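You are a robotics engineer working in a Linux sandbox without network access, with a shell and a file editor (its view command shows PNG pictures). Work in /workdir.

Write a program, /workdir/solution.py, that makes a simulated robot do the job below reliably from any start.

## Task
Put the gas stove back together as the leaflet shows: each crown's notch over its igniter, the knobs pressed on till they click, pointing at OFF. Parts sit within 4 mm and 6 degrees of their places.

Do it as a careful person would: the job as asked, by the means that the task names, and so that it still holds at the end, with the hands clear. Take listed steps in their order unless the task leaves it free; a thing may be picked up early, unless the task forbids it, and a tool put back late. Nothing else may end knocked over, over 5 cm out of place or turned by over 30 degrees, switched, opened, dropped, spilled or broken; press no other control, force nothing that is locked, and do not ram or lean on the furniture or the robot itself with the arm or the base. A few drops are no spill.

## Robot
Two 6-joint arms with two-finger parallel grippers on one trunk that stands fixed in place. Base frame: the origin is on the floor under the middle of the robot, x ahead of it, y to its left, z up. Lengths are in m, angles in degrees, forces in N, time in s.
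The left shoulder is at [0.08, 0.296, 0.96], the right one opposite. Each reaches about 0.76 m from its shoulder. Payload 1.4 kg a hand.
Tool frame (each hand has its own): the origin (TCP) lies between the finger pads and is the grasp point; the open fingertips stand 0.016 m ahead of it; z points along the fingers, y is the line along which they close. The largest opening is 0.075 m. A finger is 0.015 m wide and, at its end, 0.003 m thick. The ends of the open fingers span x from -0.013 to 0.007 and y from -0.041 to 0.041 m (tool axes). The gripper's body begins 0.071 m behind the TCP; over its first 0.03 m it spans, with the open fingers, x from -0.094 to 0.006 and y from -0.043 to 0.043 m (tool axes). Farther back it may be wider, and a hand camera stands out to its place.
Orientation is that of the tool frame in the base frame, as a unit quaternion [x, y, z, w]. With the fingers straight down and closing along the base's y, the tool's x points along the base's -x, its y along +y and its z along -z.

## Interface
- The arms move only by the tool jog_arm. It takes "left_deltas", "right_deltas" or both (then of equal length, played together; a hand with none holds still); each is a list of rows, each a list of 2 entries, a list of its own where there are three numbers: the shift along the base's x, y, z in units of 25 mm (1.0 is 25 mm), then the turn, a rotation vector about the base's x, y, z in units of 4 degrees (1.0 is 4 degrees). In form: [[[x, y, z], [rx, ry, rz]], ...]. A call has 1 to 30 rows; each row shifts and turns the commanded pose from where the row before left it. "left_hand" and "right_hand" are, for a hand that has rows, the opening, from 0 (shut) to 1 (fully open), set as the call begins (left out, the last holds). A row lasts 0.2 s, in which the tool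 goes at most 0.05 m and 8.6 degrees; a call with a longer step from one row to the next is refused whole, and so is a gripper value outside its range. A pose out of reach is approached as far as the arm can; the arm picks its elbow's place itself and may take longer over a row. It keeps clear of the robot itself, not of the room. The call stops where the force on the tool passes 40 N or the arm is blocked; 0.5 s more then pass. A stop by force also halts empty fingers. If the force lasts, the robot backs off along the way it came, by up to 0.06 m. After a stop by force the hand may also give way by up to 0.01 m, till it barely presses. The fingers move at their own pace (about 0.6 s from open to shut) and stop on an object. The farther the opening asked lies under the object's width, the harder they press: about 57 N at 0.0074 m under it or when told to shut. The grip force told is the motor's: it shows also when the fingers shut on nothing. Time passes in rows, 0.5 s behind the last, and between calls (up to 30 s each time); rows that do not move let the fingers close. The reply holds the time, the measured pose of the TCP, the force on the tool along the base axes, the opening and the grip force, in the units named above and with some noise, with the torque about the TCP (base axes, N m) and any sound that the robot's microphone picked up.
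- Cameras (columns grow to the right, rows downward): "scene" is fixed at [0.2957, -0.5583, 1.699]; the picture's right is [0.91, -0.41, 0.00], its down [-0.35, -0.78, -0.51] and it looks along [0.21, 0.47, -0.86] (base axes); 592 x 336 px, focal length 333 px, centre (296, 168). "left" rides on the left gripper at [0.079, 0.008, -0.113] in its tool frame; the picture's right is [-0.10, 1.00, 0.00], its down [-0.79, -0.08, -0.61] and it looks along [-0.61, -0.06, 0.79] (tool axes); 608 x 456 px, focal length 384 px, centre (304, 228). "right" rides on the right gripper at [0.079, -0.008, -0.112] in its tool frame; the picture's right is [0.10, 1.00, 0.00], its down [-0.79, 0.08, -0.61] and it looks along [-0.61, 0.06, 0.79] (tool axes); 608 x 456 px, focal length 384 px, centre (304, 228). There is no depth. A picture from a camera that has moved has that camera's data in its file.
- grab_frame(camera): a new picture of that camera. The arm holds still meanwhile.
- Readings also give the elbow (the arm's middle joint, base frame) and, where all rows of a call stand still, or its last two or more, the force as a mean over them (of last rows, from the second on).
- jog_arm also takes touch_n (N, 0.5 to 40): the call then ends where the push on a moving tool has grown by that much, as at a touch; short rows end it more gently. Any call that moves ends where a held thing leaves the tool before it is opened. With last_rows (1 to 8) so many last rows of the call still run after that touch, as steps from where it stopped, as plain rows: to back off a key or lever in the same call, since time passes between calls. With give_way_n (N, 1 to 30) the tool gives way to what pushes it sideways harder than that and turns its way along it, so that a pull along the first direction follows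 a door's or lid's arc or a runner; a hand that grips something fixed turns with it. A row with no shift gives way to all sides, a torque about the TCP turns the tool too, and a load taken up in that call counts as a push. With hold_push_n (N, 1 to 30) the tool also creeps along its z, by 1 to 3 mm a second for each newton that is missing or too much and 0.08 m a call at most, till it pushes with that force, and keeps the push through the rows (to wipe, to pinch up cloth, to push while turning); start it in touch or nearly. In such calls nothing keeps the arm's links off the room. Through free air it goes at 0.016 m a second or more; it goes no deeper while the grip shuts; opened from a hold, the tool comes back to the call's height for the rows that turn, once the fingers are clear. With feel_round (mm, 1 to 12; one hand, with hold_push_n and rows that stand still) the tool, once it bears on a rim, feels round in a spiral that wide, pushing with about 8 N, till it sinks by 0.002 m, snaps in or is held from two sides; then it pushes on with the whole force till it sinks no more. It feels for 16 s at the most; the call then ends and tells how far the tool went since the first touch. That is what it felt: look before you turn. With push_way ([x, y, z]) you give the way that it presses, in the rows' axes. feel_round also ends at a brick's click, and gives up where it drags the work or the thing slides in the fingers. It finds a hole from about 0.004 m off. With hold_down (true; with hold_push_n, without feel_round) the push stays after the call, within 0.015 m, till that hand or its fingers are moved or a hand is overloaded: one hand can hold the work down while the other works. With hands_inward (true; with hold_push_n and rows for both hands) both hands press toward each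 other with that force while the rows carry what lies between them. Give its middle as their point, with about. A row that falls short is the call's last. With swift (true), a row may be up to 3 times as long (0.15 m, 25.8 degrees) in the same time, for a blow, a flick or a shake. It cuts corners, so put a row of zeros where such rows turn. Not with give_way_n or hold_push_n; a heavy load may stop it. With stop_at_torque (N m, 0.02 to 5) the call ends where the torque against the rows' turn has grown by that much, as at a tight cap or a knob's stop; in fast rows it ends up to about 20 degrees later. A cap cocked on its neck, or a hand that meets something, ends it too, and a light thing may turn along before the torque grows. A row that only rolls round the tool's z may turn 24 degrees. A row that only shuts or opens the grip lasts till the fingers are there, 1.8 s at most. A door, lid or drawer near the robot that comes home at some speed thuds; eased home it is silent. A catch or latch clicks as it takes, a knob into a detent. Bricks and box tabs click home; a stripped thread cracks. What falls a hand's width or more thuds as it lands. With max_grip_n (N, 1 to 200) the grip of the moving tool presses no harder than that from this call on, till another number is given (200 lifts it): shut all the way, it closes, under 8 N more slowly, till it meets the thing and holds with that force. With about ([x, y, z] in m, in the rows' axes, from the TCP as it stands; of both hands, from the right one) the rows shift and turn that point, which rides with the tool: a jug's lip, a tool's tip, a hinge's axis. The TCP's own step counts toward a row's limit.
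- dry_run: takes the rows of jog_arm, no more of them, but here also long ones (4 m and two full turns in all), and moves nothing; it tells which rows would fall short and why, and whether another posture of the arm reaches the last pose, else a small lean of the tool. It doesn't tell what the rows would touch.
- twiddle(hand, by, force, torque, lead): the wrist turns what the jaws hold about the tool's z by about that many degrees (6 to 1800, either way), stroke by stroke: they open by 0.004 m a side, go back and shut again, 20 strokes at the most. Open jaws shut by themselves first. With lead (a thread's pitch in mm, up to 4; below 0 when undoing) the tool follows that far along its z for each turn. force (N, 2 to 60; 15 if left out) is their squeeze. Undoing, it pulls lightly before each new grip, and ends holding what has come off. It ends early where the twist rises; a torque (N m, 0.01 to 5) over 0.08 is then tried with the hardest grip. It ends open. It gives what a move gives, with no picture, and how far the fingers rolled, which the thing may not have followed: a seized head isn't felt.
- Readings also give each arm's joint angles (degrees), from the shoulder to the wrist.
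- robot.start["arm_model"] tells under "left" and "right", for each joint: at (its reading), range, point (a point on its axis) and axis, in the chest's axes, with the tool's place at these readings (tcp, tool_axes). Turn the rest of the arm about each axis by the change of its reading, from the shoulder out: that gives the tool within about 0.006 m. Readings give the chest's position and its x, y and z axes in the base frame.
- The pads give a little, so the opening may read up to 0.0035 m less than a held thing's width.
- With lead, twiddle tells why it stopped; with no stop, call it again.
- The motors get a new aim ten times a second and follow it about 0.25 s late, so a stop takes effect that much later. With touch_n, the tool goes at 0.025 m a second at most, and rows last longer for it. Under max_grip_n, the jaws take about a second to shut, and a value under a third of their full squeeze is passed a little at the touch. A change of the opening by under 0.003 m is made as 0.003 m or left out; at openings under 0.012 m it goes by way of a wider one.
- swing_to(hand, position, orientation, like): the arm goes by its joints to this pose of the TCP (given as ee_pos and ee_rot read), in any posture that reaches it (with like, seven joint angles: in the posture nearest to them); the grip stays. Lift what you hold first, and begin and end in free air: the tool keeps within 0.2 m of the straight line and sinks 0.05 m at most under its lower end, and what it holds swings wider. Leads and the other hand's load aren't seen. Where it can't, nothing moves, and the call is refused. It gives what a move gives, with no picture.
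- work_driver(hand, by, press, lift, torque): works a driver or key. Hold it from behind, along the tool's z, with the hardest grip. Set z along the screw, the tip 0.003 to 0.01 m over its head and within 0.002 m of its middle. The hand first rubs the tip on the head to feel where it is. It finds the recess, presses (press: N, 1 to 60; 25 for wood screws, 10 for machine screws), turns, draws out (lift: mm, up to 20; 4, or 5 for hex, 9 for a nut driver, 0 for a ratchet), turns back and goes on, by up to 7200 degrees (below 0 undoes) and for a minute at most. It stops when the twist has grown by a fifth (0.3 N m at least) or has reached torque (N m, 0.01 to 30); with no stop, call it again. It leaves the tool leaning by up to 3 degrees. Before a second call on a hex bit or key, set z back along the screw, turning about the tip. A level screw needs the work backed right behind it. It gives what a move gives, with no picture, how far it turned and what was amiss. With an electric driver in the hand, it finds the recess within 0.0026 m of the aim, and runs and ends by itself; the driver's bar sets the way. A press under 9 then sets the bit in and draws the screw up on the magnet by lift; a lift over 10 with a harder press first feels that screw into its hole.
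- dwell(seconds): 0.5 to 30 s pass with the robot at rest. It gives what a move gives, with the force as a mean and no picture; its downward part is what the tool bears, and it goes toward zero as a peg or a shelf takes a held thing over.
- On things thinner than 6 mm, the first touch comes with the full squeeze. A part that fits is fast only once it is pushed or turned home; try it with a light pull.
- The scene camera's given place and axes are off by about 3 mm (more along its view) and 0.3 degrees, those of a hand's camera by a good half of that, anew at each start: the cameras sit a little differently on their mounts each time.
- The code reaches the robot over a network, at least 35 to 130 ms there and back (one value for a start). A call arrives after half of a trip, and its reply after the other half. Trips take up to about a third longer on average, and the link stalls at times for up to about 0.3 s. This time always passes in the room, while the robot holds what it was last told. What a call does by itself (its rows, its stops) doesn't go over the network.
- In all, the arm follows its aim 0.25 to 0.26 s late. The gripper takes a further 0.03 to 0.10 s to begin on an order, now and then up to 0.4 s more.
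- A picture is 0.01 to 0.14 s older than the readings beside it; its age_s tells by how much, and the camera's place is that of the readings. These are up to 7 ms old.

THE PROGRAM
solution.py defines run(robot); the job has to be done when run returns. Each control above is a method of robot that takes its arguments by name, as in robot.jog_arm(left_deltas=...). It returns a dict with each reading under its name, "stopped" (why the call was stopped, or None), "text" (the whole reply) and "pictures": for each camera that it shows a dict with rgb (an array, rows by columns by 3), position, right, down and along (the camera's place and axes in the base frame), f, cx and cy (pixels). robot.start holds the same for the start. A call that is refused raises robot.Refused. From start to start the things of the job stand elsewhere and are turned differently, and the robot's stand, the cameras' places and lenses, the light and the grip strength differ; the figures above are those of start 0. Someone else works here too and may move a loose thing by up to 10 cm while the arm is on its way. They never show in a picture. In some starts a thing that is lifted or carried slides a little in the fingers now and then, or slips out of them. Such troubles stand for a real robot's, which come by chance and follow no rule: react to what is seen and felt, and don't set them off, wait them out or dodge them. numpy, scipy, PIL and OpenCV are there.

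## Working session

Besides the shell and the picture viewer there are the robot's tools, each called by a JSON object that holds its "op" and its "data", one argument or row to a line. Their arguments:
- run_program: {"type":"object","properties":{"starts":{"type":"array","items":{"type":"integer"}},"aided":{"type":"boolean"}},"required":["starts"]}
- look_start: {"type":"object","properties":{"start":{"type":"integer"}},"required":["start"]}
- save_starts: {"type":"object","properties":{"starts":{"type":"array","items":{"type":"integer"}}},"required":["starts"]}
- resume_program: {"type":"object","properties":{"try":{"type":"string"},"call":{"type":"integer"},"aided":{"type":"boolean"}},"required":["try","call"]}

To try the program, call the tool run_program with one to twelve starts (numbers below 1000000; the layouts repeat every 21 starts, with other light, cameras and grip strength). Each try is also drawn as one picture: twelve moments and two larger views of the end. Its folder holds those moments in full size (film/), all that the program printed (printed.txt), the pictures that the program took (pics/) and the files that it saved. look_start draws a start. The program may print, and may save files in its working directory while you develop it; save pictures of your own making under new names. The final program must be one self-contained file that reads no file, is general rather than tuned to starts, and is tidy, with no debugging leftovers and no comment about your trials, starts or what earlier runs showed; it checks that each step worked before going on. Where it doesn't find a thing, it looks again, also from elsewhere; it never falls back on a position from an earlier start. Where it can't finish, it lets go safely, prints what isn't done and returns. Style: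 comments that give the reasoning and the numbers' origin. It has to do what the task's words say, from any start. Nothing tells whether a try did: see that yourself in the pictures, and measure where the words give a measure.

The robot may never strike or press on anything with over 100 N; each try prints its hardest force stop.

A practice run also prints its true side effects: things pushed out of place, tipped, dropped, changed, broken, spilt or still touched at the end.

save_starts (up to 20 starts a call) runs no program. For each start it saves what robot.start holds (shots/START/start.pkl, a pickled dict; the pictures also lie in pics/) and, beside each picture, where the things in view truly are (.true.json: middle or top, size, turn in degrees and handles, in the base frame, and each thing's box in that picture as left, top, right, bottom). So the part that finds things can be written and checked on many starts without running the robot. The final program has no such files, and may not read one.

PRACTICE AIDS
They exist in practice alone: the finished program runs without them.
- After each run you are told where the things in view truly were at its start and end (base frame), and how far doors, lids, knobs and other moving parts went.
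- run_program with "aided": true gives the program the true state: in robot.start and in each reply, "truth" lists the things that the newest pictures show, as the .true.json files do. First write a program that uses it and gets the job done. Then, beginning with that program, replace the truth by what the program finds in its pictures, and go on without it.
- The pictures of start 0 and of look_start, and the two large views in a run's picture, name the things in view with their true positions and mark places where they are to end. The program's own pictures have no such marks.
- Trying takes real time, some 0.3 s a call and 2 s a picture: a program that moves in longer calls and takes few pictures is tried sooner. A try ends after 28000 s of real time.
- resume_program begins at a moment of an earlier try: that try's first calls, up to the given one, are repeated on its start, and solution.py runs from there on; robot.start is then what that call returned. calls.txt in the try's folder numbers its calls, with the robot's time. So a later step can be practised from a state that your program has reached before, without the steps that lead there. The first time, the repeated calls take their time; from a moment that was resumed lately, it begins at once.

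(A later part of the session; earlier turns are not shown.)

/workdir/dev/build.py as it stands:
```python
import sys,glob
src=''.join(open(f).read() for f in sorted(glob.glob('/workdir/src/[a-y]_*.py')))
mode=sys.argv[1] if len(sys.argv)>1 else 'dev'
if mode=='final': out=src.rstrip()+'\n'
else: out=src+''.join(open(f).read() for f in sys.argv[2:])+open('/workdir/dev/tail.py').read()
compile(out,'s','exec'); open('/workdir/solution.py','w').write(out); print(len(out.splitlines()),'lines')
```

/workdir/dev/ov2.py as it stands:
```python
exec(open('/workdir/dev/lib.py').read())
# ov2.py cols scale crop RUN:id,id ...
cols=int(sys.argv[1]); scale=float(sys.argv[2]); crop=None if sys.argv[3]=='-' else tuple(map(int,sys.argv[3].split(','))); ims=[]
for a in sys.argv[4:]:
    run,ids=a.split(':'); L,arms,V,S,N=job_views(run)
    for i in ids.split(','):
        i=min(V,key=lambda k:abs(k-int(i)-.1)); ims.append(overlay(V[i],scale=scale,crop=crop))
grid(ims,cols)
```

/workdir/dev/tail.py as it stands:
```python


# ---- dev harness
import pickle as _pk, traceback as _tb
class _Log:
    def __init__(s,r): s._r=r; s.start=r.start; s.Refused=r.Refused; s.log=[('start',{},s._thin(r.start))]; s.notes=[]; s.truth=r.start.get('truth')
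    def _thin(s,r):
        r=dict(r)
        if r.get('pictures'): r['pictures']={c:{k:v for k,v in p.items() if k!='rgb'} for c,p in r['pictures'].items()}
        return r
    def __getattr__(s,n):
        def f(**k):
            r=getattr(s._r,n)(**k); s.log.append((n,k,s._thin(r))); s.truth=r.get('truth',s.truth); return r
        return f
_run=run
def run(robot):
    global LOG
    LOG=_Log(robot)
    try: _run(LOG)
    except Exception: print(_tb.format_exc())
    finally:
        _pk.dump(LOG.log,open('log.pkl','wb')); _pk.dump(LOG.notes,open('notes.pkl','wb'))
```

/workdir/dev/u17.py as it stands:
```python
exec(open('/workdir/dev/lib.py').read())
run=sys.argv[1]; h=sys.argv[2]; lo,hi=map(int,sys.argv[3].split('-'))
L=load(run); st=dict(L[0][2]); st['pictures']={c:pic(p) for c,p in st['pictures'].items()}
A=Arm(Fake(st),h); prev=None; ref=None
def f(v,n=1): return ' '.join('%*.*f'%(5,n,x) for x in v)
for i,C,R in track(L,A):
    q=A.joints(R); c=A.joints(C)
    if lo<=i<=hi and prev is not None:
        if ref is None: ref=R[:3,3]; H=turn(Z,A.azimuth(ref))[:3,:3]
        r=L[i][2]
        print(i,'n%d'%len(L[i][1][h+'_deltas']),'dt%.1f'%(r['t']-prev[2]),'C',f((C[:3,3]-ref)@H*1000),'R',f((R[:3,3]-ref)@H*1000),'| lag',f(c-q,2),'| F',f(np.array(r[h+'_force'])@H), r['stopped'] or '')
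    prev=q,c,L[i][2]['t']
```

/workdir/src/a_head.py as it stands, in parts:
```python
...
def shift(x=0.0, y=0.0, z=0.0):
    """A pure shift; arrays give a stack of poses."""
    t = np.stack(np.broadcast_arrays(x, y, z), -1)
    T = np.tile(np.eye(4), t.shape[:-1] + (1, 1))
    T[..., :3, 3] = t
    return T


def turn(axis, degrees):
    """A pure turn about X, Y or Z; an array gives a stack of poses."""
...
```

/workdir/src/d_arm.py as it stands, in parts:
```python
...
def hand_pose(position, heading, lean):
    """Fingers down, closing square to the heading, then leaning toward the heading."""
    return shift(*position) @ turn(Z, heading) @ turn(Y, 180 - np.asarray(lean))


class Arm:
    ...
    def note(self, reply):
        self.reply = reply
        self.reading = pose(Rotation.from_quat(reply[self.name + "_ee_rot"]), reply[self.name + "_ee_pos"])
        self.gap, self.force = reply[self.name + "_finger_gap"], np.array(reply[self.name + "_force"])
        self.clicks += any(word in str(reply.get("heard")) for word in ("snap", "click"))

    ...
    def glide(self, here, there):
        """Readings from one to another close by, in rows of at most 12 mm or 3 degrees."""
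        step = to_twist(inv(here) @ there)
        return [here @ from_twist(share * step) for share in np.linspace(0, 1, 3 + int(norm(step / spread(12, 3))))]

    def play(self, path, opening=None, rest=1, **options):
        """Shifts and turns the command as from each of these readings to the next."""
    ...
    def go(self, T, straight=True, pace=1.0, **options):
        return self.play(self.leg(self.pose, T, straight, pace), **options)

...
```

{"op": "run_program", "data": {
  "starts": [6,7,10,12]
}}

```text
start 6: the program ran to its end; ended at 1014 s after 593 calls; force stops 0; side effects: ring support1 is still touched; picture: runs/014_start6/film.png
truly, at the start (base frame, m): gas stove middle [0.598, -0.004, 0.776], turned -92.0 degrees; large burner crown middle [0.406, 0.076, 0.751], turned -40.0 degrees; large burner cap middle [0.389, -0.059, 0.746], turned -21.0 degrees; square pan support middle [0.656, 0.357, 0.762], turned 91.0 degrees; small burner crown middle [0.391, -0.423, 0.751], turned 68.0 degrees; small burner cap middle [0.565, -0.311, 0.746], turned 177.0 degrees; square pan support middle [0.396, 0.373, 0.762], turned -4.0 degrees; medium burner crown middle [0.428, -0.308, 0.751], turned 6.0 degrees; medium burner cap middle [0.41, -0.167, 0.746], turned 147.0 degrees; square pan support middle [0.661, -0.422, 0.762], turned 7.0 degrees; control knob middle [0.515, 0.255, 0.751], turned 164.0 degrees; control knob middle [0.36, -0.238, 0.751], turned 100.0 degrees; control knob middle [0.507, 0.481, 0.751], turned -98.0 degrees
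truly, at the end (base frame, m): gas stove middle [0.598, -0.004, 0.776], turned -92.0 degrees; large burner crown middle [0.348, 0.438, 0.758], turned 40.0 degrees; large burner cap middle [0.349, 0.437, 0.746], turned -65.0 degrees; square pan support middle [0.25, 0.469, 0.792], turned 114.0 degrees; small burner cap middle [0.62, -0.003, 0.816], turned -156.0 degrees; square pan support middle [0.232, 0.458, 0.861], turned 28.0 degrees; medium burner cap middle [0.615, -0.14, 0.816], turned 138.0 degrees; square pan support middle [0.661, -0.422, 0.762], turned 7.0 degrees; control knob middle [0.36, -0.238, 0.751], turned 100.0 degrees
The pan support slipped out.
The pan support does not show in the hand.
Not done: held

start 7: the program ran to its end; ended at 854 s after 531 calls; force stops 0; side effects: ring support0 is still touched; picture: runs/014_start7/film.png
truly, at the start (base frame, m): gas stove middle [0.599, 0.003, 0.776], turned -90.0 degrees; large burner crown middle [0.363, 0.073, 0.751], turned 88.0 degrees; large burner cap middle [0.368, -0.071, 0.746], turned -98.0 degrees; square pan support middle [0.593, 0.373, 0.762], turned -144.0 degrees; small burner crown middle [0.543, -0.408, 0.751], turned -13.0 degrees; small burner cap middle [0.465, -0.426, 0.746], turned -175.0 degrees; square pan support middle [0.388, 0.405, 0.762], turned -156.0 degrees; medium burner crown middle [0.451, -0.311, 0.751], turned -49.0 degrees; medium burner cap middle [0.37, -0.381, 0.746], turned 76.0 degrees; square pan support middle [0.658, -0.345, 0.762], turned -75.0 degrees; control knob middle [0.424, 0.203, 0.751], turned -76.0 degrees; control knob middle [0.377, -0.284, 0.751], turned 14.0 degrees; control knob middle [0.517,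 0.255, 0.751], turned -111.0 degrees
truly, at the end (base frame, m): gas stove middle [0.599, 0.003, 0.776], turned -90.0 degrees; large burner crown middle [0.623, 0.139, 0.805], turned -86.0 degrees; large burner cap middle [0.623, 0.138, 0.816], turned -54.0 degrees; square pan support middle [0.268, 0.464, 0.943], turned -149.0 degrees; small burner crown middle [0.621, 0.004, 0.805], turned -90.0 degrees; small burner cap middle [0.62, 0.003, 0.816], turned -132.0 degrees; square pan support middle [0.388, 0.405, 0.762], turned -156.0 degrees; square pan support middle [0.658, -0.345, 0.762], turned -75.0 degrees; control knob middle [0.424, 0.203, 0.751], turned -76.0 degrees; control knob middle [0.377, -0.284, 0.751], turned 14.0 degrees
The pan support does not go in.
Not done: held

start 10: the program ran to its end; ended at 444 s after 181 calls; force stops 0; side effects: none; picture: runs/014_start10/film.png
truly, at the start (base frame, m): gas stove middle [0.665, -0.059, 0.776], turned -86.0 degrees; large burner crown middle [0.467, 0.104, 0.751], turned -72.0 degrees; large burner cap middle [0.466, -0.052, 0.746], turned -114.0 degrees; square pan support middle [0.759, 0.266, 0.762], turned 160.0 degrees; small burner crown middle [0.468, -0.406, 0.751], turned -138.0 degrees; small burner cap middle [0.538, -0.505, 0.746], turned -171.0 degrees; square pan support middle [0.457, 0.251, 0.762], turned -15.0 degrees; medium burner crown middle [0.431, -0.314, 0.751], turned 10.0 degrees; medium burner cap middle [0.478, -0.205, 0.746], turned 81.0 degrees; square pan support middle [0.668, -0.458, 0.762], turned 61.0 degrees; control knob middle [0.39, 0.119, 0.751], turned 175.0 degrees; control knob middle [0.439, -0.14, 0.751], turned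 -8.0 degrees; control knob middle [0.511, 0.441, 0.751], turned 41.0 degrees
truly, at the end (base frame, m): gas stove middle [0.665, -0.059, 0.776], turned -86.0 degrees; large burner crown middle [0.677, 0.078, 0.805], turned -87.0 degrees; large burner cap middle [0.466, -0.052, 0.746], turned -114.0 degrees; square pan support middle [0.759, 0.266, 0.762], turned 160.0 degrees; small burner crown middle [0.468, -0.406, 0.751], turned -138.0 degrees; small burner cap middle [0.538, -0.505, 0.746], turned -171.0 degrees; square pan support middle [0.457, 0.251, 0.762], turned -15.0 degrees; medium burner crown middle [0.43, -0.328, 0.753], turned 7.0 degrees; medium burner cap middle [0.478, -0.205, 0.746], turned 81.0 degrees; square pan support middle [0.668, -0.458, 0.762], turned 61.0 degrees; control knob middle [0.39, 0.119, 0.751], turned 175.0 degrees; control knob middle [0.439, -0.14, 0.751], turned -8.0 degrees; control knob middle [0.511, 0.441, 0.751], turned 41.0 degrees
The medium crown slipped out.
Not done: no medium crown was found

start 12: the program ran to its end; ended at 1559 s after 967 calls; force stops 1, the hardest at 40 N; side effects: none; picture: runs/014_start12/film.png
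truly, at the start (base frame, m): gas stove middle [0.588, -0.12, 0.776], turned -90.0 degrees; large burner crown middle [0.383, 0.05, 0.751], turned -10.0 degrees; large burner cap middle [0.401, -0.151, 0.746], turned -86.0 degrees; square pan support middle [0.662, 0.248, 0.762], turned -58.0 degrees; small burner crown middle [0.504, -0.476, 0.751], turned -52.0 degrees; small burner cap middle [0.404, -0.456, 0.746], turned -37.0 degrees; square pan support middle [0.459, 0.193, 0.762], turned -97.0 degrees; medium burner crown middle [0.396, -0.361, 0.751], turned 91.0 degrees; medium burner cap middle [0.496, -0.387, 0.746], turned 133.0 degrees; square pan support middle [0.638, -0.422, 0.762], turned 0.0 degrees; control knob middle [0.349, 0.147, 0.751], turned -100.0 degrees; control knob middle [0.41, -0.243, 0.751], turned -170.0 degrees; control knob middle [0.526, 0.303, 0.751], turned -16.0 degrees
truly, at the end (base frame, m): gas stove middle [0.588, -0.12, 0.776], turned -90.0 degrees; large burner crown middle [0.61, 0.015, 0.805], turned -90.0 degrees; large burner cap middle [0.609, 0.015, 0.816], turned -58.0 degrees; square pan support middle [0.61, -0.12, 0.814], turned 180.0 degrees; small burner crown middle [0.61, -0.119, 0.805], turned -90.0 degrees; small burner cap middle [0.61, -0.12, 0.816], turned 12.0 degrees; square pan support middle [0.611, 0.016, 0.814], turned -90.0 degrees; medium burner crown middle [0.609, -0.256, 0.805], turned -90.0 degrees; medium burner cap middle [0.61, -0.256, 0.816], turned 114.0 degrees; square pan support middle [0.611, -0.254, 0.814], turned 0.0 degrees; control knob middle [0.501, 0.016, 0.812], turned -91.0 degrees; control knob middle [0.499, -0.254, 0.812], turned -90.0 degrees; control knob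 middle [0.5, -0.119, 0.812], turned -90.0 degrees
The large crown is not where it was.
```

```bash
cd /workdir; awk '/== mount pan support 0/{f=1} f' runs/014_start6/trace.txt | cut -c1-150 | head -90
```

```text
[391] == mount pan support 0
[395] pick left lean 35 (660.7 354.9 746.3 | 0.0 0.0 0.8) clarity 0.00 q [ 6. 54. 72. 19.  3.  4.]
[397]   refit True 0.87 (-0.3 1.6 -1.4 | 0.7 -0.0 0.2)
[402]   lower 0.4 calls 5 (-0.6 -0.1 0.4 | 0.0 0.2 -0.2) F [-2.5 -1.1  0.7]
[403]   refit True 0.87 (0.4 -0.7 -0.4 | 0.1 0.1 -0.1)
[408]   lower -1.5 calls 5 (-0.2 0.1 -1.5 | 0.0 0.1 -0.1) F [-0.2  0.5 -0.4]
[411]   rise (-2.6 0.6 21.5 | -0.1 0.7 -0.0)
[412]   refit True 0.86 (-0.0 -0.3 0.3 | -0.1 -0.4 -0.3)
[412] picked (0.2 -0.3 1.9 | -0.2 -0.5 -0.2) gap 0.0056
[412] insert q [-19.  50.  67.  29. -10. -14.]
[414]   refit True 0.69 (-0.3 0.0 0.0 | 0.2 -0.1 0.1)
[414]   stove 0.68 79 (0.5 0.3 0.2 | 0.2 0.2 0.2)
[414]   aim: part off (2.7 3.1 32.0 | 0.9 -0.3 -0.2)
[419]   lower 0.6 calls 5 (0.0 0.1 0.6 | -0.0 -0.0 -0.1) F [-2.2  0.1 -2.1]
[420]   refit True 0.81 (0.1 0.3 -0.3 | -0.2 0.1 0.0)
[420]   stove 0.88 75 (-0.0 -0.1 0.5 | 0.2 0.2 0.3)
[420]   aim: part off (0.6 -0.1 14.0 | -0.2 -0.0 -0.1)
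[423]   lower 0.3 calls 3 (-0.1 -0.1 0.3 | 0.0 -0.2 -0.0) F [-0.5 -0.1 -2.1]
[435]   lower 5.5 calls 12 (-0.1 -0.4 5.5 | 0.2 0.2 -0.1) F [ 0.6  0.6 -2. ]
[436]   refit True 0.64 (-0.1 -0.1 0.1 | -0.2 0.1 0.0)
[436]   stove 0.84 57 (0.3 0.6 0.4 | 0.2 0.3 0.2)
[436]   aim: part off (-1.1 -0.1 0.5 | -0.1 0.3 0.0)
[439]   rise (-3.1 0.6 28.1 | 0.4 1.1 -0.0)
[441]   stove 0.75 135 (-1.3 -0.6 0.2 | -0.0 0.2 0.2)
[441]   refit True 0.56 (-2.0 1.8 1.9 | 0.4 0.5 -0.0)
[441] check pan support False (-1.7 -3.1 2.4 | -0.4 0.9 90.0) aimed (0.1 -1.1 0.5 | -0.3 0.2 90.0)
[441] pick left lean 35 (627.1 129.0 800.8 | 0.3 0.8 -2.6) clarity 0.00 q [-19.  49.  68.  30. -10. -14.]
[443]   refit True 0.60 (1.4 -2.7 -2.5 | -0.2 -0.3 -0.2)
[449]   lower 0.3 calls 6 (-0.4 -0.4 0.3 | -0.1 0.0 -0.1) F [-1.2  0.4  0.8]
[450]   refit True 0.60 (0.2 0.4 0.1 | 0.0 -0.4 0.4)
[452]   lower 0.0 calls 2 (-0.6 -0.3 0.0 | -0.1 0.3 -0.2) F [ 0.5 -0.1 -0.1]
[455]   rise (-0.9 0.9 25.0 | 0.2 0.6 -0.1)
[456]   refit True 0.75 (1.6 -0.1 2.1 | 0.1 -0.6 0.0)
[456] picked (2.5 -0.1 2.2 | 0.2 -0.9 0.2) gap 0.0056
[456] insert q [-19.  50.  68.  29.  -9. -14.]
[458]   refit True 0.77 (-0.3 0.0 -0.1 | -0.0 0.1 -0.0)
[458]   stove 0.71 84 (-1.6 0.7 0.6 | 0.3 0.2 0.4)
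[458]   aim: part off (-0.4 -2.6 27.4 | -0.4 -0.0 -0.3)
[465]   lower -2.0 calls 7 (-0.3 0.1 -2.0 | 0.1 -0.0 0.0) F [-1.9  0.7 -2.6]
[466]   refit True 0.75 (0.0 0.3 -0.0 | 0.1 0.2 -0.0)
[466]   stove 0.89 73 (-1.2 0.3 0.7 | 0.2 0.2 0.4)
[466]   aim: part off (0.2 1.1 11.8 | 0.2 0.1 -0.0)
[469]   lower 0.2 calls 3 (-0.2 0.3 0.2 | 0.0 -0.1 0.0) F [-0.1  0.  -1.9]
[479]   lower 5.4 calls 10 (-0.8 0.4 5.4 | 0.0 -0.1 0.0) F [ 1.2 -1.2 -2.6]
[480]   refit True 0.56 (-0.8 0.1 -0.1 | 0.2 0.3 -0.0)
[480]   refit True 0.56 (-0.1 0.0 0.1 | -0.0 0.0 0.0)
[480]   stove 0.89 56 (-0.2 0.4 0.7 | 0.2 0.3 0.2)
[480]   aim: part off (-1.7 1.6 0.4 | 0.1 0.2 0.3)
[483]   rise (-2.7 0.7 31.2 | 0.5 0.9 0.0)
[485]   stove 0.67 124 (-1.2 -0.7 0.0 | -0.1 0.2 0.2)
[485]   refit True 0.51 (-1.1 0.2 0.8 | -0.2 0.2 -0.7)
[485] check pan support False (-1.8 -2.8 1.3 | -0.5 0.3 89.6) aimed (-1.6 -1.7 0.4 | -0.1 0.3 90.3)
[485] pick left lean 35 (627.5 129.1 799.7 | -0.1 0.5 -3.0) clarity 0.00 q [-19.  49.  69.  29.  -9. -13.]
[487]   refit True 0.63 (0.3 -0.7 -1.4 | 0.1 -0.5 0.6)
[493]   lower -0.4 calls 6 (0.1 0.3 -0.4 | 0.0 0.0 0.3) F [ 0.8 -0.2  0.2]
[494]   refit True 0.62 (0.6 -0.4 -0.3 | 0.1 -0.1 0.0)
[496]   lower 0.1 calls 2 (0.1 0.6 0.1 | -0.0 -0.1 -0.1) F [-0.4  0.4  0.4]
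[499]   !! play stopped in row 6 (left hand): the held thing left the tool; the commanded pose is now the measured one []
[499]   rise (8.6 -2.4 41.1 | -0.9 -2.8 0.1)
[502]   rise (-1.1 -0.4 31.7 | 0.2 0.5 -0.1)
[513] pick left lean 30 (397.3 373.4 746.3 | 0.0 0.0 85.9) clarity 0.00 q [ 17.  11. 142.  -1.  10.  18.]
[515]   refit True 0.87 (-0.7 -1.0 -4.8 | 0.5 -0.6 0.3)
[522]   lower -0.4 calls 7 (-0.6 -0.2 -0.4 | -0.2 0.1 -0.1) F [ 0.  -0.7 -0.2]
[523]   refit True 0.89 (0.1 -0.1 -0.3 | 0.1 -0.0 -0.0)
[526]   lower 0.2 calls 3 (0.4 0.4 0.2 | 0.2 -0.1 0.1) F [ 0.6 -0.6  0.9]
[529]   rise (-1.9 -1.4 25.4 | -0.2 0.8 -0.1)
[530]   refit True 0.89 (0.4 -1.0 1.4 | -0.5 -0.3 0.1)
[530] picked (0.4 -0.6 1.1 | -0.4 -0.2 0.0) gap 0.0056
[530] insert q [-19.  55.  56.  40.  -8. -14.]
[533]   refit True 0.59 (-0.6 2.8 -1.8 | 3.7 0.3 -0.3)
[533]   refit True 0.64 (0.1 -0.1 -0.1 | 0.1 -0.1 0.1)
[533]   stove 0.65 66 (0.4 -0.8 -0.8 | -0.0 0.2 0.1)
[533]   aim: part off (17.2 1.6 49.9 | -0.0 -0.3 -0.5)
[536]   lower 35.6 calls 3 (9.5 2.7 35.6 | -0.3 -1.9 -0.2) F [0.1 0.5 2.6]
[537]   refit True 0.64 (0.4 1.2 -0.3 | 1.1 -0.3 0.2)
[537]   stove 0.62 66 (0.7 -1.4 -0.8 | -0.1 0.2 0.0)
[537]   aim: part off (10.5 3.5 50.4 | 0.2 -0.9 0.2)
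[540]   lower 40.6 calls 3 (5.2 2.8 40.6 | 0.3 -0.5 0.3) F [-2.6  2.5  2.2]
[543]   lower 54.7 calls 3 (0.2 2.5 54.7 | 0.6 0.1 0.3) F [-2.   2.1  2. ]
[544]   refit True 0.61 (-0.6 -0.3 0.1 | 0.4 0.4 -0.1)
[544]   stove 0.64 69 (1.8 -1.4 -0.7 | -0.2 0.1 -0.0)
[544]   aim: part off (0.4 3.8 49.6 | 0.3 0.5 0.3)
[546]   refit True 0.70 (2.0 3.3 -1.9 | 4.1 -2.1 -0.2)
[546]   stove 0.61 64 (-0.3 -0.8 -2.0 | -0.2 0.2 0.2)
[546]   aim: part off (4.5 -5.2 48.1 | 1.1 1.7 -0.3)
[549]   lower 34.0 calls 3 (12.4 -5.4 34.0 | 0.4 -2.6 -1.0) F [-4.9  0.8  5. ]
[550]   refit True 0.43 (-0.3 5.1 -4.8 | 4.5 -0.4 -0.5)
[550]   refit True 0.69 (0.2 0.4 1.9 | 2.1 -0.2 0.3)
[550]   stove 0.73 51 (-1.2 -1.2 -2.6 | -0.3 0.2 0.3)
[550]   aim: part off (8.0 -5.9 47.0 | 1.1 3.9 -1.4)
```

View /workdir/runs/014_start6/film.png

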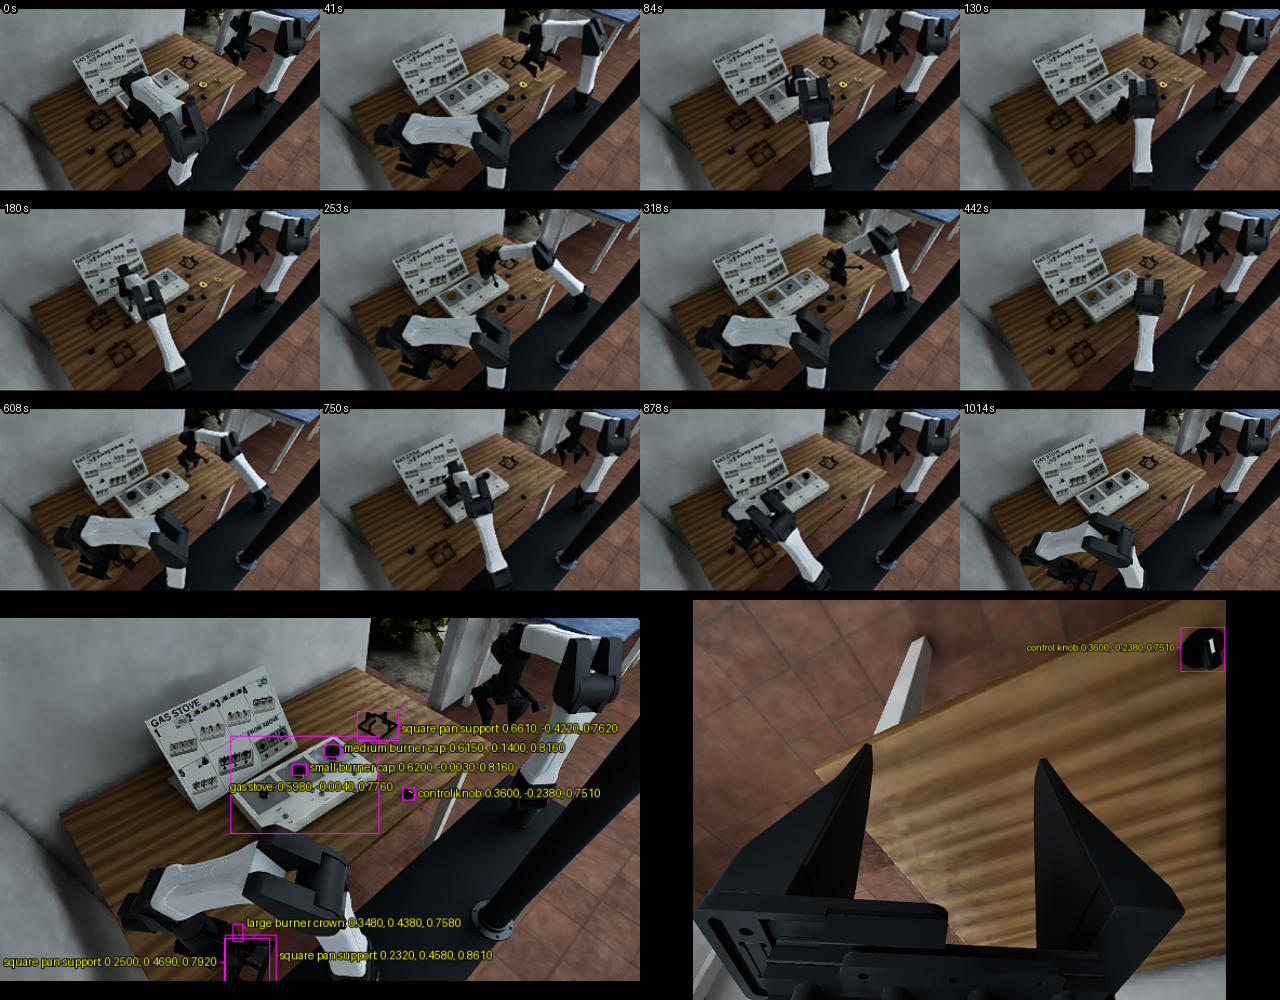

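```bash
cd /workdir; awk '/== mount pan support 0/{f=1} f' runs/014_start7/trace.txt | grep -E "pick|insert|aim|lower" | cut -c1-110 | awk '/aim/{n++; if(n%3==0)print; next} /pick|insert/{print}'; grep -E "check|!!|press|heard" runs/014_start12/trace.txt runs/014_start7/trace.txt -h | cut -c1-140; python3 dev/ov2.py 3 0.95 - 014_start6:436,441,485,500 014_start7:400,530
```

```text
[366] pick left lean 30 (604.7 358.6 745.7 | 0.0 0.0 34.6) clarity 0.00 q [  2.  49.  79.  26. -16. -29.]
[381] picked (0.1 0.4 1.4 | -0.1 -0.4 0.1) gap 0.0055
[381] insert q [-19.  55.  56.  40.  -9. -15.]
[404]   aim: part off (0.1 -1.7 5.2 | -1.0 0.4 -0.5)
[426]   aim: part off (-2.8 -0.4 8.7 | 0.4 0.9 -0.1)
[444]   aim: part off (4.6 0.6 5.7 | 0.3 -0.5 0.1)
[467]   aim: part off (0.6 3.5 4.7 | 1.5 0.2 0.1)
[489]   aim: part off (1.3 -4.3 4.8 | -1.7 0.6 -0.3)
[511]   aim: part off (-4.8 -0.0 5.4 | 0.3 0.8 -0.1)
[530]   aim: part off (4.8 0.0 5.7 | 0.2 -0.4 -0.1)
[121] check large crown True (-0.1 -0.3 -0.4 | 0.2 0.3 -0.3) aimed (0.5 -1.6 0.8 | -0.4 -0.6 0.0)
[207] check medium crown True (0.8 -0.7 0.2 | 0.1 -0.1 -0.3) aimed (1.0 -1.3 0.8 | -0.6 -0.1 -0.1)
[258] check small crown True (-1.2 0.2 0.2 | -0.1 -0.1 -0.2) aimed (-1.2 -1.1 0.5 | -1.0 -0.1 0.1)
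[327] check large cap False (-0.7 -3.4 0.9 | -0.1 0.2 120.2) aimed (-1.9 -4.9 3.4 | -1.0 -3.3 119.8)
[403] check large cap True (-0.7 -2.6 0.4 | -0.0 -0.2 120.1) aimed (-0.9 -2.3 0.5 | -0.2 0.5 120.1)
[450] check medium cap True (-0.1 0.4 0.4 | 1.4 -0.6 60.3) aimed (-0.0 0.3 0.4 | 0.8 -0.5 60.3)
[503] check small cap True (0.9 -1.1 -0.1 | 0.6 -1.1 139.8) aimed (0.8 0.1 1.9 | 3.0 -4.1 139.7)
[606] check pan support True (-1.3 0.4 -0.1 | -0.2 -0.6 180.0) aimed (-1.4 0.1 0.6 | -0.1 -0.5 -180.0)
[659] check pan support True (-1.0 0.5 0.4 | 0.3 0.1 90.2) aimed (-0.7 -0.3 1.0 | -0.5 0.5 90.2)
[766] check pan support True (-1.1 1.4 -1.0 | 0.3 0.4 90.4) aimed (-0.9 -0.2 3.4 | 0.2 0.1 90.1)
[811]   press 14 F [ 2.6 -2.6 13.2] (0.5 -0.2 -2.8 | -0.3 -0.9 -0.3)
[812]   heard snap F [-3.5  2.4 20.4]
[812]   press 20 F [-3.5  2.4 20.4] (-0.1 0.7 -2.4 | -0.3 -0.4 -0.2)
[813]   press 1 F [-8.6  5.7  6. ] (0.2 0.1 2.0 | 0.1 -0.0 0.0)
[814]   press 1 F [-5.9  4.2  3.7] (0.1 -0.0 0.5 | 0.2 0.2 -0.1)
[819] check knob True (0.1 -0.4 0.1 | -0.6 -0.0 -0.4) aimed (-0.3 -1.1 2.2 | -0.7 -0.1 0.2)
[869]   press 14 F [ 2.2 -0.2 13.9] (0.9 -0.0 -4.3 | -0.0 -0.7 -0.0)
[870]   heard snap F [-0.5 -0.3 20.3]
[870]   press 20 F [-0.5 -0.3 20.3] (-0.4 -0.3 -2.7 | -0.0 -0.1 -0.0)
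[871]   press 1 F [-6.6 -0.7  5.6] (-0.2 0.4 2.7 | 0.0 0.1 0.0)
[872]   press 1 F [-7.5 -1.   3.9] (-0.0 -0.0 0.3 | 0.0 -0.0 0.0)
[874]   !! play stopped in row 1 (right hand): the force on the tool passed its limit at 40 N (the readings are from after the stop); the co
[877] check knob True (-0.2 -0.2 0.2 | -0.7 0.2 0.4) aimed (-0.5 -0.4 2.8 | 0.1 0.2 -0.1)
[955]   heard snap F [-2.   0.7  4.5]
[966] check knob True (-0.2 -0.3 -0.0 | 0.1 0.1 0.3) aimed (0.4 1.0 3.2 | 0.4 -0.5 0.5)
[123] check large crown True (-1.0 -0.3 -0.3 | 0.2 -0.1 0.1) aimed (-0.9 -0.3 0.4 | -0.4 -0.1 -0.1)
[169] check medium crown True (-1.2 0.2 -0.4 | 0.4 -0.1 -0.3) aimed (-0.3 -0.9 1.0 | -0.9 -0.2 -0.2)
[221] check small crown True (-0.6 -0.7 -0.2 | -0.1 0.2 -0.0) aimed (-0.6 -2.3 0.7 | -1.1 -0.0 -0.1)
[268] check large cap True (-0.7 -1.2 -0.2 | 0.1 -0.3 139.8) aimed (-0.9 -2.3 2.6 | 0.6 -3.1 139.8)
[313] check medium cap True (-0.1 -1.0 0.4 | 0.1 -0.4 110.0) aimed (0.6 -1.3 1.0 | -0.3 0.6 110.0)
[362] check small cap True (-0.1 -0.8 -0.2 | 0.2 -0.4 150.1) aimed (-0.1 -0.3 0.2 | 1.0 -0.9 150.1)
```

View /workdir/dev/s.png

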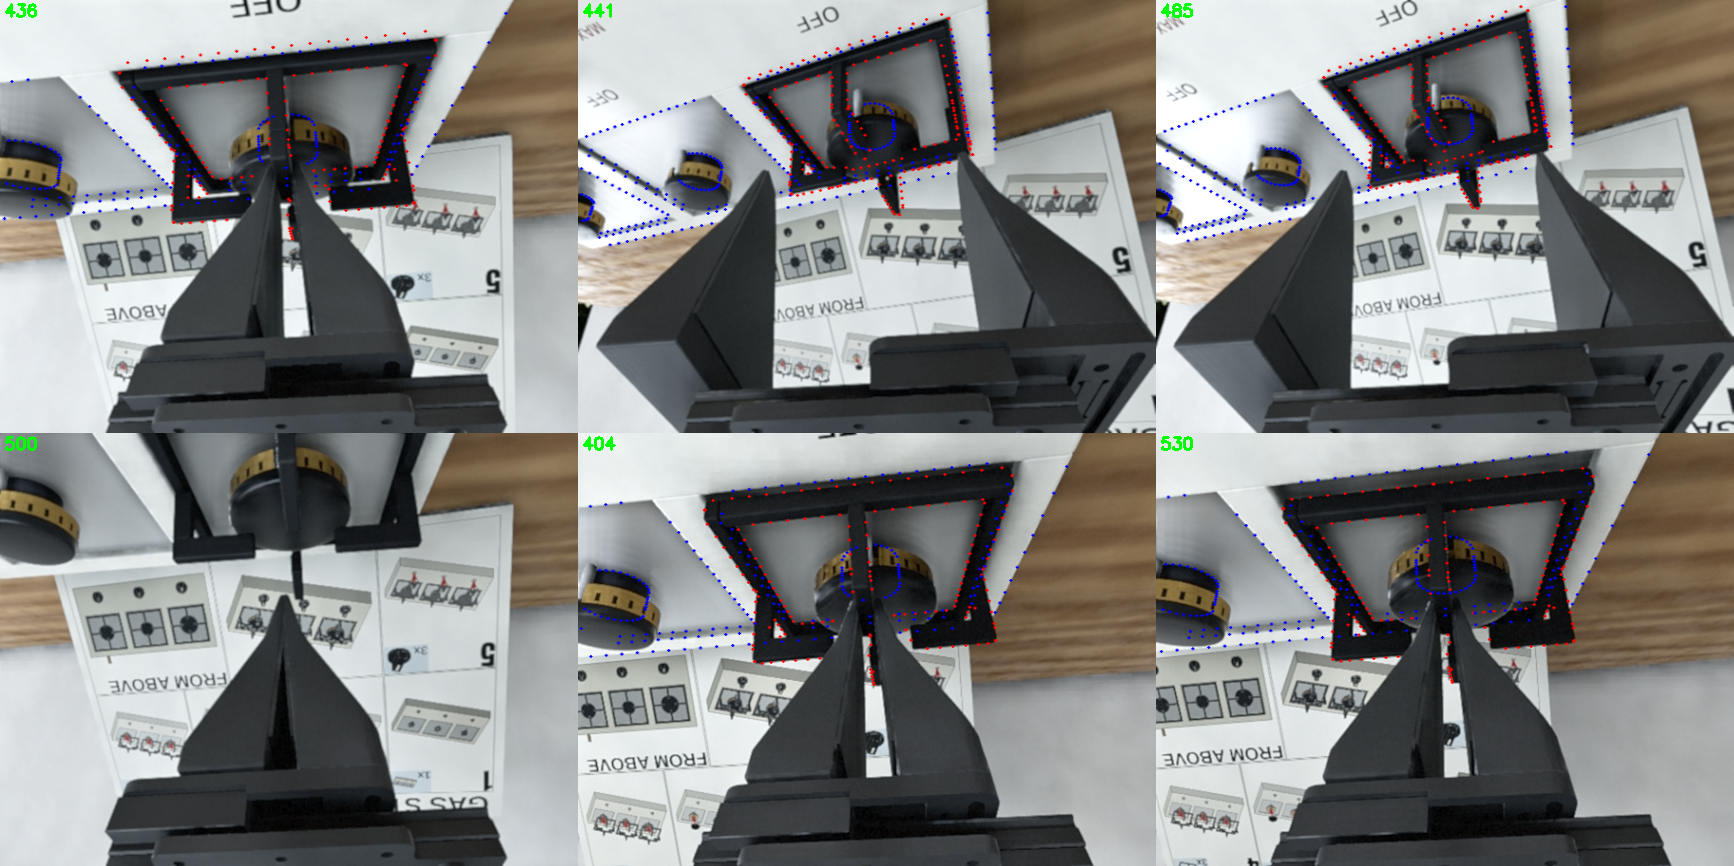

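```bash
cd /workdir; awk '/== mount pan support 0/{f=1} f' runs/014_start7/trace.txt | cut -c1-110 | sed -n 10,34p; python3 dev/u17.py 014_start7 left 384-426 | cut -c1-140
```

```text
[381] insert q [-19.  55.  56.  40.  -9. -15.]
[383]   refit True 0.86 (0.5 -0.5 -0.3 | 0.0 -0.0 -0.0)
[383]   stove 0.87 89 (1.0 0.9 0.2 | 0.2 0.2 0.0)
[383]   aim: part off (3.0 6.3 27.5 | -1.0 0.1 0.5)
[387]   lower -0.3 calls 4 (-0.4 -0.3 -0.3 | -0.1 -0.2 -0.0) F [ 1.7  0.2 -1.9]
[388]   refit True 0.90 (0.0 0.1 0.1 | 0.1 0.1 0.2)
[388]   stove 0.85 75 (1.6 0.4 1.0 | 0.2 0.1 0.0)
[388]   aim: part off (0.4 0.5 12.9 | 0.2 -0.1 0.1)
[396]   lower -0.6 calls 8 (0.6 -0.3 -0.6 | 0.0 -0.0 -0.2) F [-2.8  0.7 -2.3]
[403]   lower 10.0 calls 7 (0.9 -0.1 10.0 | -0.1 -0.1 -0.1) F [-3.7  0.7 -2.4]
[404]   refit True 0.80 (-0.5 -0.4 -0.3 | -0.8 0.5 -0.2)
[404]   stove 0.92 73 (0.5 0.8 0.6 | 0.2 0.2 0.2)
[404]   aim: part off (0.1 -1.7 5.2 | -1.0 0.4 -0.5)
[406]   refit True 0.84 (-0.1 -0.1 0.2 | 0.1 -0.2 0.1)
[406]   stove 0.89 73 (0.8 0.7 1.2 | 0.3 0.2 0.1)
[406]   aim: part off (-4.7 2.4 12.9 | 0.1 1.5 0.0)
[409]   lower -0.9 calls 3 (-0.2 -0.0 -0.9 | -0.0 -0.1 -0.0) F [ 3.7 -1.6 -2.6]
[410]   refit True 0.89 (0.3 0.2 0.0 | 0.1 -0.1 -0.0)
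[410]   stove 0.88 73 (1.1 0.5 1.3 | 0.3 0.1 0.1)
[410]   aim: part off (-1.6 0.6 13.0 | 0.2 -0.2 -0.0)
[419]   lower 0.8 calls 9 (-0.5 0.8 0.8 | 0.0 0.2 0.1) F [-2.4  1.2 -2.7]
[425]   lower 14.5 calls 6 (0.3 -0.4 14.5 | 0.1 0.4 -0.2) F [ 9.7 -3.3 -2.9]
[426]   refit True 0.86 (-0.5 0.7 -0.7 | 0.4 0.5 0.1)
[426]   stove 0.91 69 (0.5 0.9 1.1 | 0.3 0.2 0.1)
[426]   aim: part off (-2.8 -0.4 8.7 | 0.4 0.9 -0.1)
384 n4 dt1.6 C  12.0  -1.0  14.2 R   0.0   0.0   0.0 | lag -0.24 -0.78 -0.77 -1.82 -0.54 -0.11 | F  -1.8   0.2  -4.1 
385 n4 dt1.4 C  12.6  -1.7  10.9 R   0.5  -0.9  -0.9 | lag -0.26 -0.76 -0.25 -2.40 -0.75 -0.31 | F  -1.0   0.3  -2.5 
386 n4 dt1.3 C  12.8  -1.8   8.0 R   1.6  -0.6  -5.6 | lag -0.35 -0.74 -0.75 -1.64 -0.86 -0.08 | F   0.3  -0.0  -2.7 
387 n4 dt1.4 C  12.3  -2.1   6.8 R   0.5  -1.4  -8.4 | lag -0.26 -0.49 -1.63 -0.91 -0.77 -0.09 | F   1.6   0.7  -1.9 
389 n4 dt1.6 C  12.1  -2.3   5.2 R  -0.4  -1.4  -9.7 | lag -0.27 -0.58 -1.33 -1.38 -0.71 -0.06 | F  -1.8  -0.4  -2.4 
390 n4 dt1.4 C  12.6  -2.6   4.0 R  -0.4  -2.3 -10.2 | lag -0.17 -0.66 -0.98 -1.83 -0.59 -0.05 | F  -2.7   0.3  -2.6 
391 n4 dt1.4 C  13.1  -2.2   2.8 R   1.6  -2.2 -10.6 | lag -0.11 -0.72 -0.76 -1.67 -0.47 -0.08 | F  -0.1  -0.2  -2.2 
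392 n4 dt1.4 C  12.2  -1.9   1.6 R   1.1  -2.0 -11.8 | lag -0.08 -0.82 -0.59 -1.70 -0.41 -0.11 | F   0.7  -0.3  -2.3 
393 n4 dt1.3 C  11.6  -1.7   1.6 R   1.0  -2.0 -11.9 | lag -0.04 -0.89 -0.52 -1.63 -0.34 -0.13 | F   1.5  -0.3  -1.6 
394 n4 dt1.4 C  11.1  -1.5   1.6 R  -0.9  -1.5 -15.3 | lag -0.03 -0.78 -1.46 -0.97 -0.23 -0.17 | F   2.9  -0.2  -2.2 
395 n4 dt1.4 C  11.9  -1.7   1.6 R  -0.7  -2.0 -15.3 | lag -0.02 -0.96 -1.05 -1.48 -0.29 -0.17 | F  -1.8  -0.3  -3.7 
396 n4 dt1.4 C  12.5  -1.6   1.7 R   1.0  -1.8 -12.9 | lag -0.03 -1.02 -0.41 -1.92 -0.36 -0.34 | F  -2.9  -0.1  -2.3 
397 n4 dt1.3 C  12.1  -1.5  -3.6 R   1.4  -2.4 -16.2 | lag  0.01 -0.92 -0.21 -1.94 -0.37 -0.08 | F   3.1  -0.5  -2.0 
398 n4 dt1.4 C  11.2  -1.0  -7.7 R   1.6  -2.0 -16.6 | lag  0.01 -0.26 -0.82 -1.31 -0.38  0.01 | F   2.5  -0.1  -0.4 
399 n4 dt1.4 C  10.3  -0.8 -11.7 R   2.0  -1.2 -16.9 | lag -0.13  0.02 -0.63 -1.32 -0.64 -0.07 | F  -2.5   0.3  -0.6 
400 n4 dt1.4 C   8.6  -0.9 -15.4 R   2.1  -1.8 -17.2 | lag -0.08  0.03  0.03 -1.66 -0.65 -0.11 | F   0.5  -0.6   1.3 
401 n4 dt1.3 C   6.3  -0.9 -19.2 R   2.0  -2.2 -17.6 | lag -0.03  0.24  0.21 -1.40 -0.60 -0.07 | F   0.7   0.2   2.5 
402 n4 dt1.4 C   3.8  -0.9 -23.9 R   1.7  -2.0 -17.9 | lag -0.05  0.56  0.43 -1.30 -0.58 -0.09 | F   0.6  -0.4   3.0 
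403 n5 dt1.6 C  10.3  -0.8  -3.3 R   1.1  -1.6 -16.2 | lag -0.06 -0.62 -1.05 -0.79 -0.54 -0.10 | F  -3.7  -0.4  -2.4 
405 n7 dt2.3 C   9.0   0.1  13.6 R  -3.3   0.1  -7.3 | lag -0.17 -1.49 -0.89 -1.45 -0.70 -0.08 | F  -0.5   0.4  -3.9 
407 n4 dt1.6 C  10.4  -1.2  13.6 R  -0.6  -1.0  -4.8 | lag -0.19 -1.77  0.24 -2.25 -0.75 -0.24 | F   1.9   0.0  -2.3 
408 n4 dt1.3 C  10.0  -1.7  12.2 R  -1.2  -1.1  -6.4 | lag -0.20 -1.79  0.24 -2.29 -0.65 -0.24 | F   2.9  -0.1  -2.3 
409 n4 dt1.4 C  10.1  -2.1  11.0 R  -1.4  -1.8  -8.3 | lag -0.18 -1.63 -0.24 -1.86 -0.65 -0.24 | F   4.0  -0.5  -2.6 
411 n4 dt1.6 C   9.9  -2.4   9.4 R  -2.2  -1.9  -9.9 | lag -0.15 -1.30 -0.89 -1.43 -0.51 -0.30 | F   2.5   0.1  -2.6 
412 n4 dt1.4 C  10.4  -2.7   8.2 R  -0.9  -2.9  -7.5 | lag -0.06 -1.28 -0.14 -2.09 -0.38  0.05 | F  11.1  -0.7  -1.9 
413 n4 dt1.4 C  10.0  -2.2   6.3 R  -1.5  -2.0 -10.1 | lag -0.10 -1.25 -0.38 -1.87 -0.30  0.20 | F   2.3  -0.1  -1.8 
414 n4 dt1.3 C   9.9  -2.4   5.1 R  -1.7  -2.8 -11.3 | lag -0.12 -1.03 -0.82 -1.49 -0.67 -0.13 | F   1.0   0.7  -1.3 
415 n4 dt1.4 C  10.0  -2.0   3.9 R  -2.2  -2.6 -11.4 | lag -0.05 -0.90 -0.78 -1.75 -0.59 -0.27 | F  -3.2   0.6  -2.4 
416 n4 dt1.4 C  10.5  -1.7   2.7 R  -1.3  -2.2 -11.4 | lag -0.10 -0.85 -0.63 -1.84 -0.64 -0.16 | F  -2.7  -0.2  -3.2 
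417 n4 dt1.4 C  10.4  -1.8   1.2 R  -1.1  -2.0 -11.4 | lag -0.13 -0.71 -0.59 -1.84 -0.65 -0.16 | F  -0.1  -0.1  -2.2 
418 n4 dt1.3 C  10.0  -2.0  -0.8 R  -0.7  -2.1 -12.6 | lag -0.14 -0.73 -0.41 -1.86 -0.65 -0.13 | F   1.1   0.3  -2.1 
419 n4 dt1.4 C  10.0  -2.0   6.7 R  -2.3  -1.6 -11.4 | lag -0.19 -0.87 -1.48 -1.02 -0.66 -0.15 | F  -2.6   0.5  -2.7 
420 n4 dt1.4 C  10.6  -2.4   0.8 R   0.3  -2.1 -11.1 | lag -0.17 -0.74 -0.46 -1.69 -0.56 -0.03 | F  -0.3   0.3  -2.9 
421 n4 dt1.4 C   9.3  -2.5  -5.3 R  -1.0  -2.2 -15.8 | lag -0.18 -0.62 -0.40 -1.79 -0.62 -0.14 | F  -1.2   1.2  -0.8 
422 n4 dt1.3 C   8.9  -2.5  -9.4 R  -0.5  -2.5 -16.1 | lag -0.13 -0.49  0.19 -2.29 -0.57 -0.11 | F   4.0   0.7   0.8 
423 n4 dt1.4 C   6.2  -2.5 -13.4 R  -0.7  -2.2 -16.2 | lag -0.17  0.24 -0.62 -1.10 -0.55 -0.18 | F  -2.1   0.5   0.7 
424 n4 dt1.4 C   3.4  -2.6 -18.0 R  -0.6  -2.4 -16.4 | lag -0.19  0.00  0.70 -1.78 -0.58 -0.03 | F   1.3   0.8   1.2 
425 n5 dt1.5 C   9.3  -2.5   1.7 R  -1.1  -2.5 -11.5 | lag -0.16 -1.40  0.62 -2.62 -0.69 -0.18 | F  10.2  -0.4  -2.9 
```

```bash
cd /workdir; cat > dev/x4.py <<'E'
def run(robot):
    A=Arm(robot,'left'); T=hand_pose((0.6,0.13,0.95),-19,28)
    A.go(shift(z=0.03)@T,straight=False); A.go(T,pace=.3)
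    out=[]
    def rec(tag): out.append((tag,A.reply['t'],A.reading.copy(),A.force.copy(),A.reply['left_joint angles']))
    rec('go')
    for k in range(12): A.note(robot.dwell(seconds=0.5)); rec('dwell')
    for k in range(3): A.note(robot.dwell(seconds=4)); rec('dwell4')
    for k in range(10): A.play([A.reading],rest=1); rec('zero')
    for k in range(10): A.play(A.glide(A.reading,shift(z=-0.0012)@A.reading),rest=2); rec('step')
    for k in range(6): A.note(robot.dwell(seconds=0.5)); rec('dwell')
    for k in range(8): A.play([shift(z=-0.0003*j)@A.reading for j in range(6)],rest=0); rec('slow')
    for k in range(8): A.play([shift(z=-0.0005*j)@A.reading for j in range(4)],rest=8); rec('long')
    H=turn(Z,-19)[:3,:3]
    with open('trace.txt','w') as f:
        for tag,t,R,F,q in out: print(tag,'%.1f'%t,((R[:3,3]-out[0][2][:3,3])@H*1000).round(1),(F@H).round(1),q,file=f)
E
python3 dev/build.py dev dev/x4.py
```

```text
1413 lines
```

{"op": "run_program", "data": {
  "starts": [7],
  "aided": true
}}

```text
start 7: the program ran to its end; ended at 94 s after 59 calls; force stops 0; side effects: none; picture: runs/015_start7/film.png
truly, at the start (base frame, m): gas stove middle [0.599, 0.003, 0.776], turned -90.0 degrees; large burner crown middle [0.363, 0.073, 0.751], turned 88.0 degrees; large burner cap middle [0.368, -0.071, 0.746], turned -98.0 degrees; square pan support middle [0.593, 0.373, 0.762], turned -144.0 degrees; small burner crown middle [0.543, -0.408, 0.751], turned -13.0 degrees; small burner cap middle [0.465, -0.426, 0.746], turned -175.0 degrees; square pan support middle [0.388, 0.405, 0.762], turned -156.0 degrees; medium burner crown middle [0.451, -0.311, 0.751], turned -49.0 degrees; medium burner cap middle [0.37, -0.381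, 0.746], turned 76.0 degrees; square pan support middle [0.658, -0.345, 0.762], turned -75.0 degrees; control knob middle [0.424, 0.203, 0.751], turned -76.0 degrees; control knob middle [0.377, -0.284, 0.751], turned 14.0 degrees; control knob middle [0.517, 0.255, 0.751], turned -111.0 degrees
truly, at the end (base frame, m): gas stove middle [0.599, 0.003, 0.776], turned -90.0 degrees; large burner crown middle [0.363, 0.073, 0.751], turned 88.0 degrees; large burner cap middle [0.368, -0.071, 0.746], turned -98.0 degrees; square pan support middle [0.593, 0.373, 0.762], turned -144.0 degrees; small burner crown middle [0.543, -0.408, 0.751], turned -13.0 degrees; small burner cap middle [0.465, -0.426, 0.746], turned -175.0 degrees; square pan support middle [0.388, 0.405, 0.762], turned -156.0 degrees; medium burner crown middle [0.451, -0.311, 0.751], turned -49.0 degrees; medium burner cap middle [0.37, -0.381, 0.746], turned 76.0 degrees; square pan support middle [0.658, -0.345, 0.762], turned -75.0 degrees; control knob middle [0.424, 0.203, 0.751], turned -76.0 degrees; control knob middle [0.377, -0.284, 0.751], turned 14.0 degrees; control knob middle [0.517, 0.255, 0.751], turned -111.0 degrees; gas stove leaflet middle [0.86, 0.006, 0.873], turned -88.0 degrees
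```

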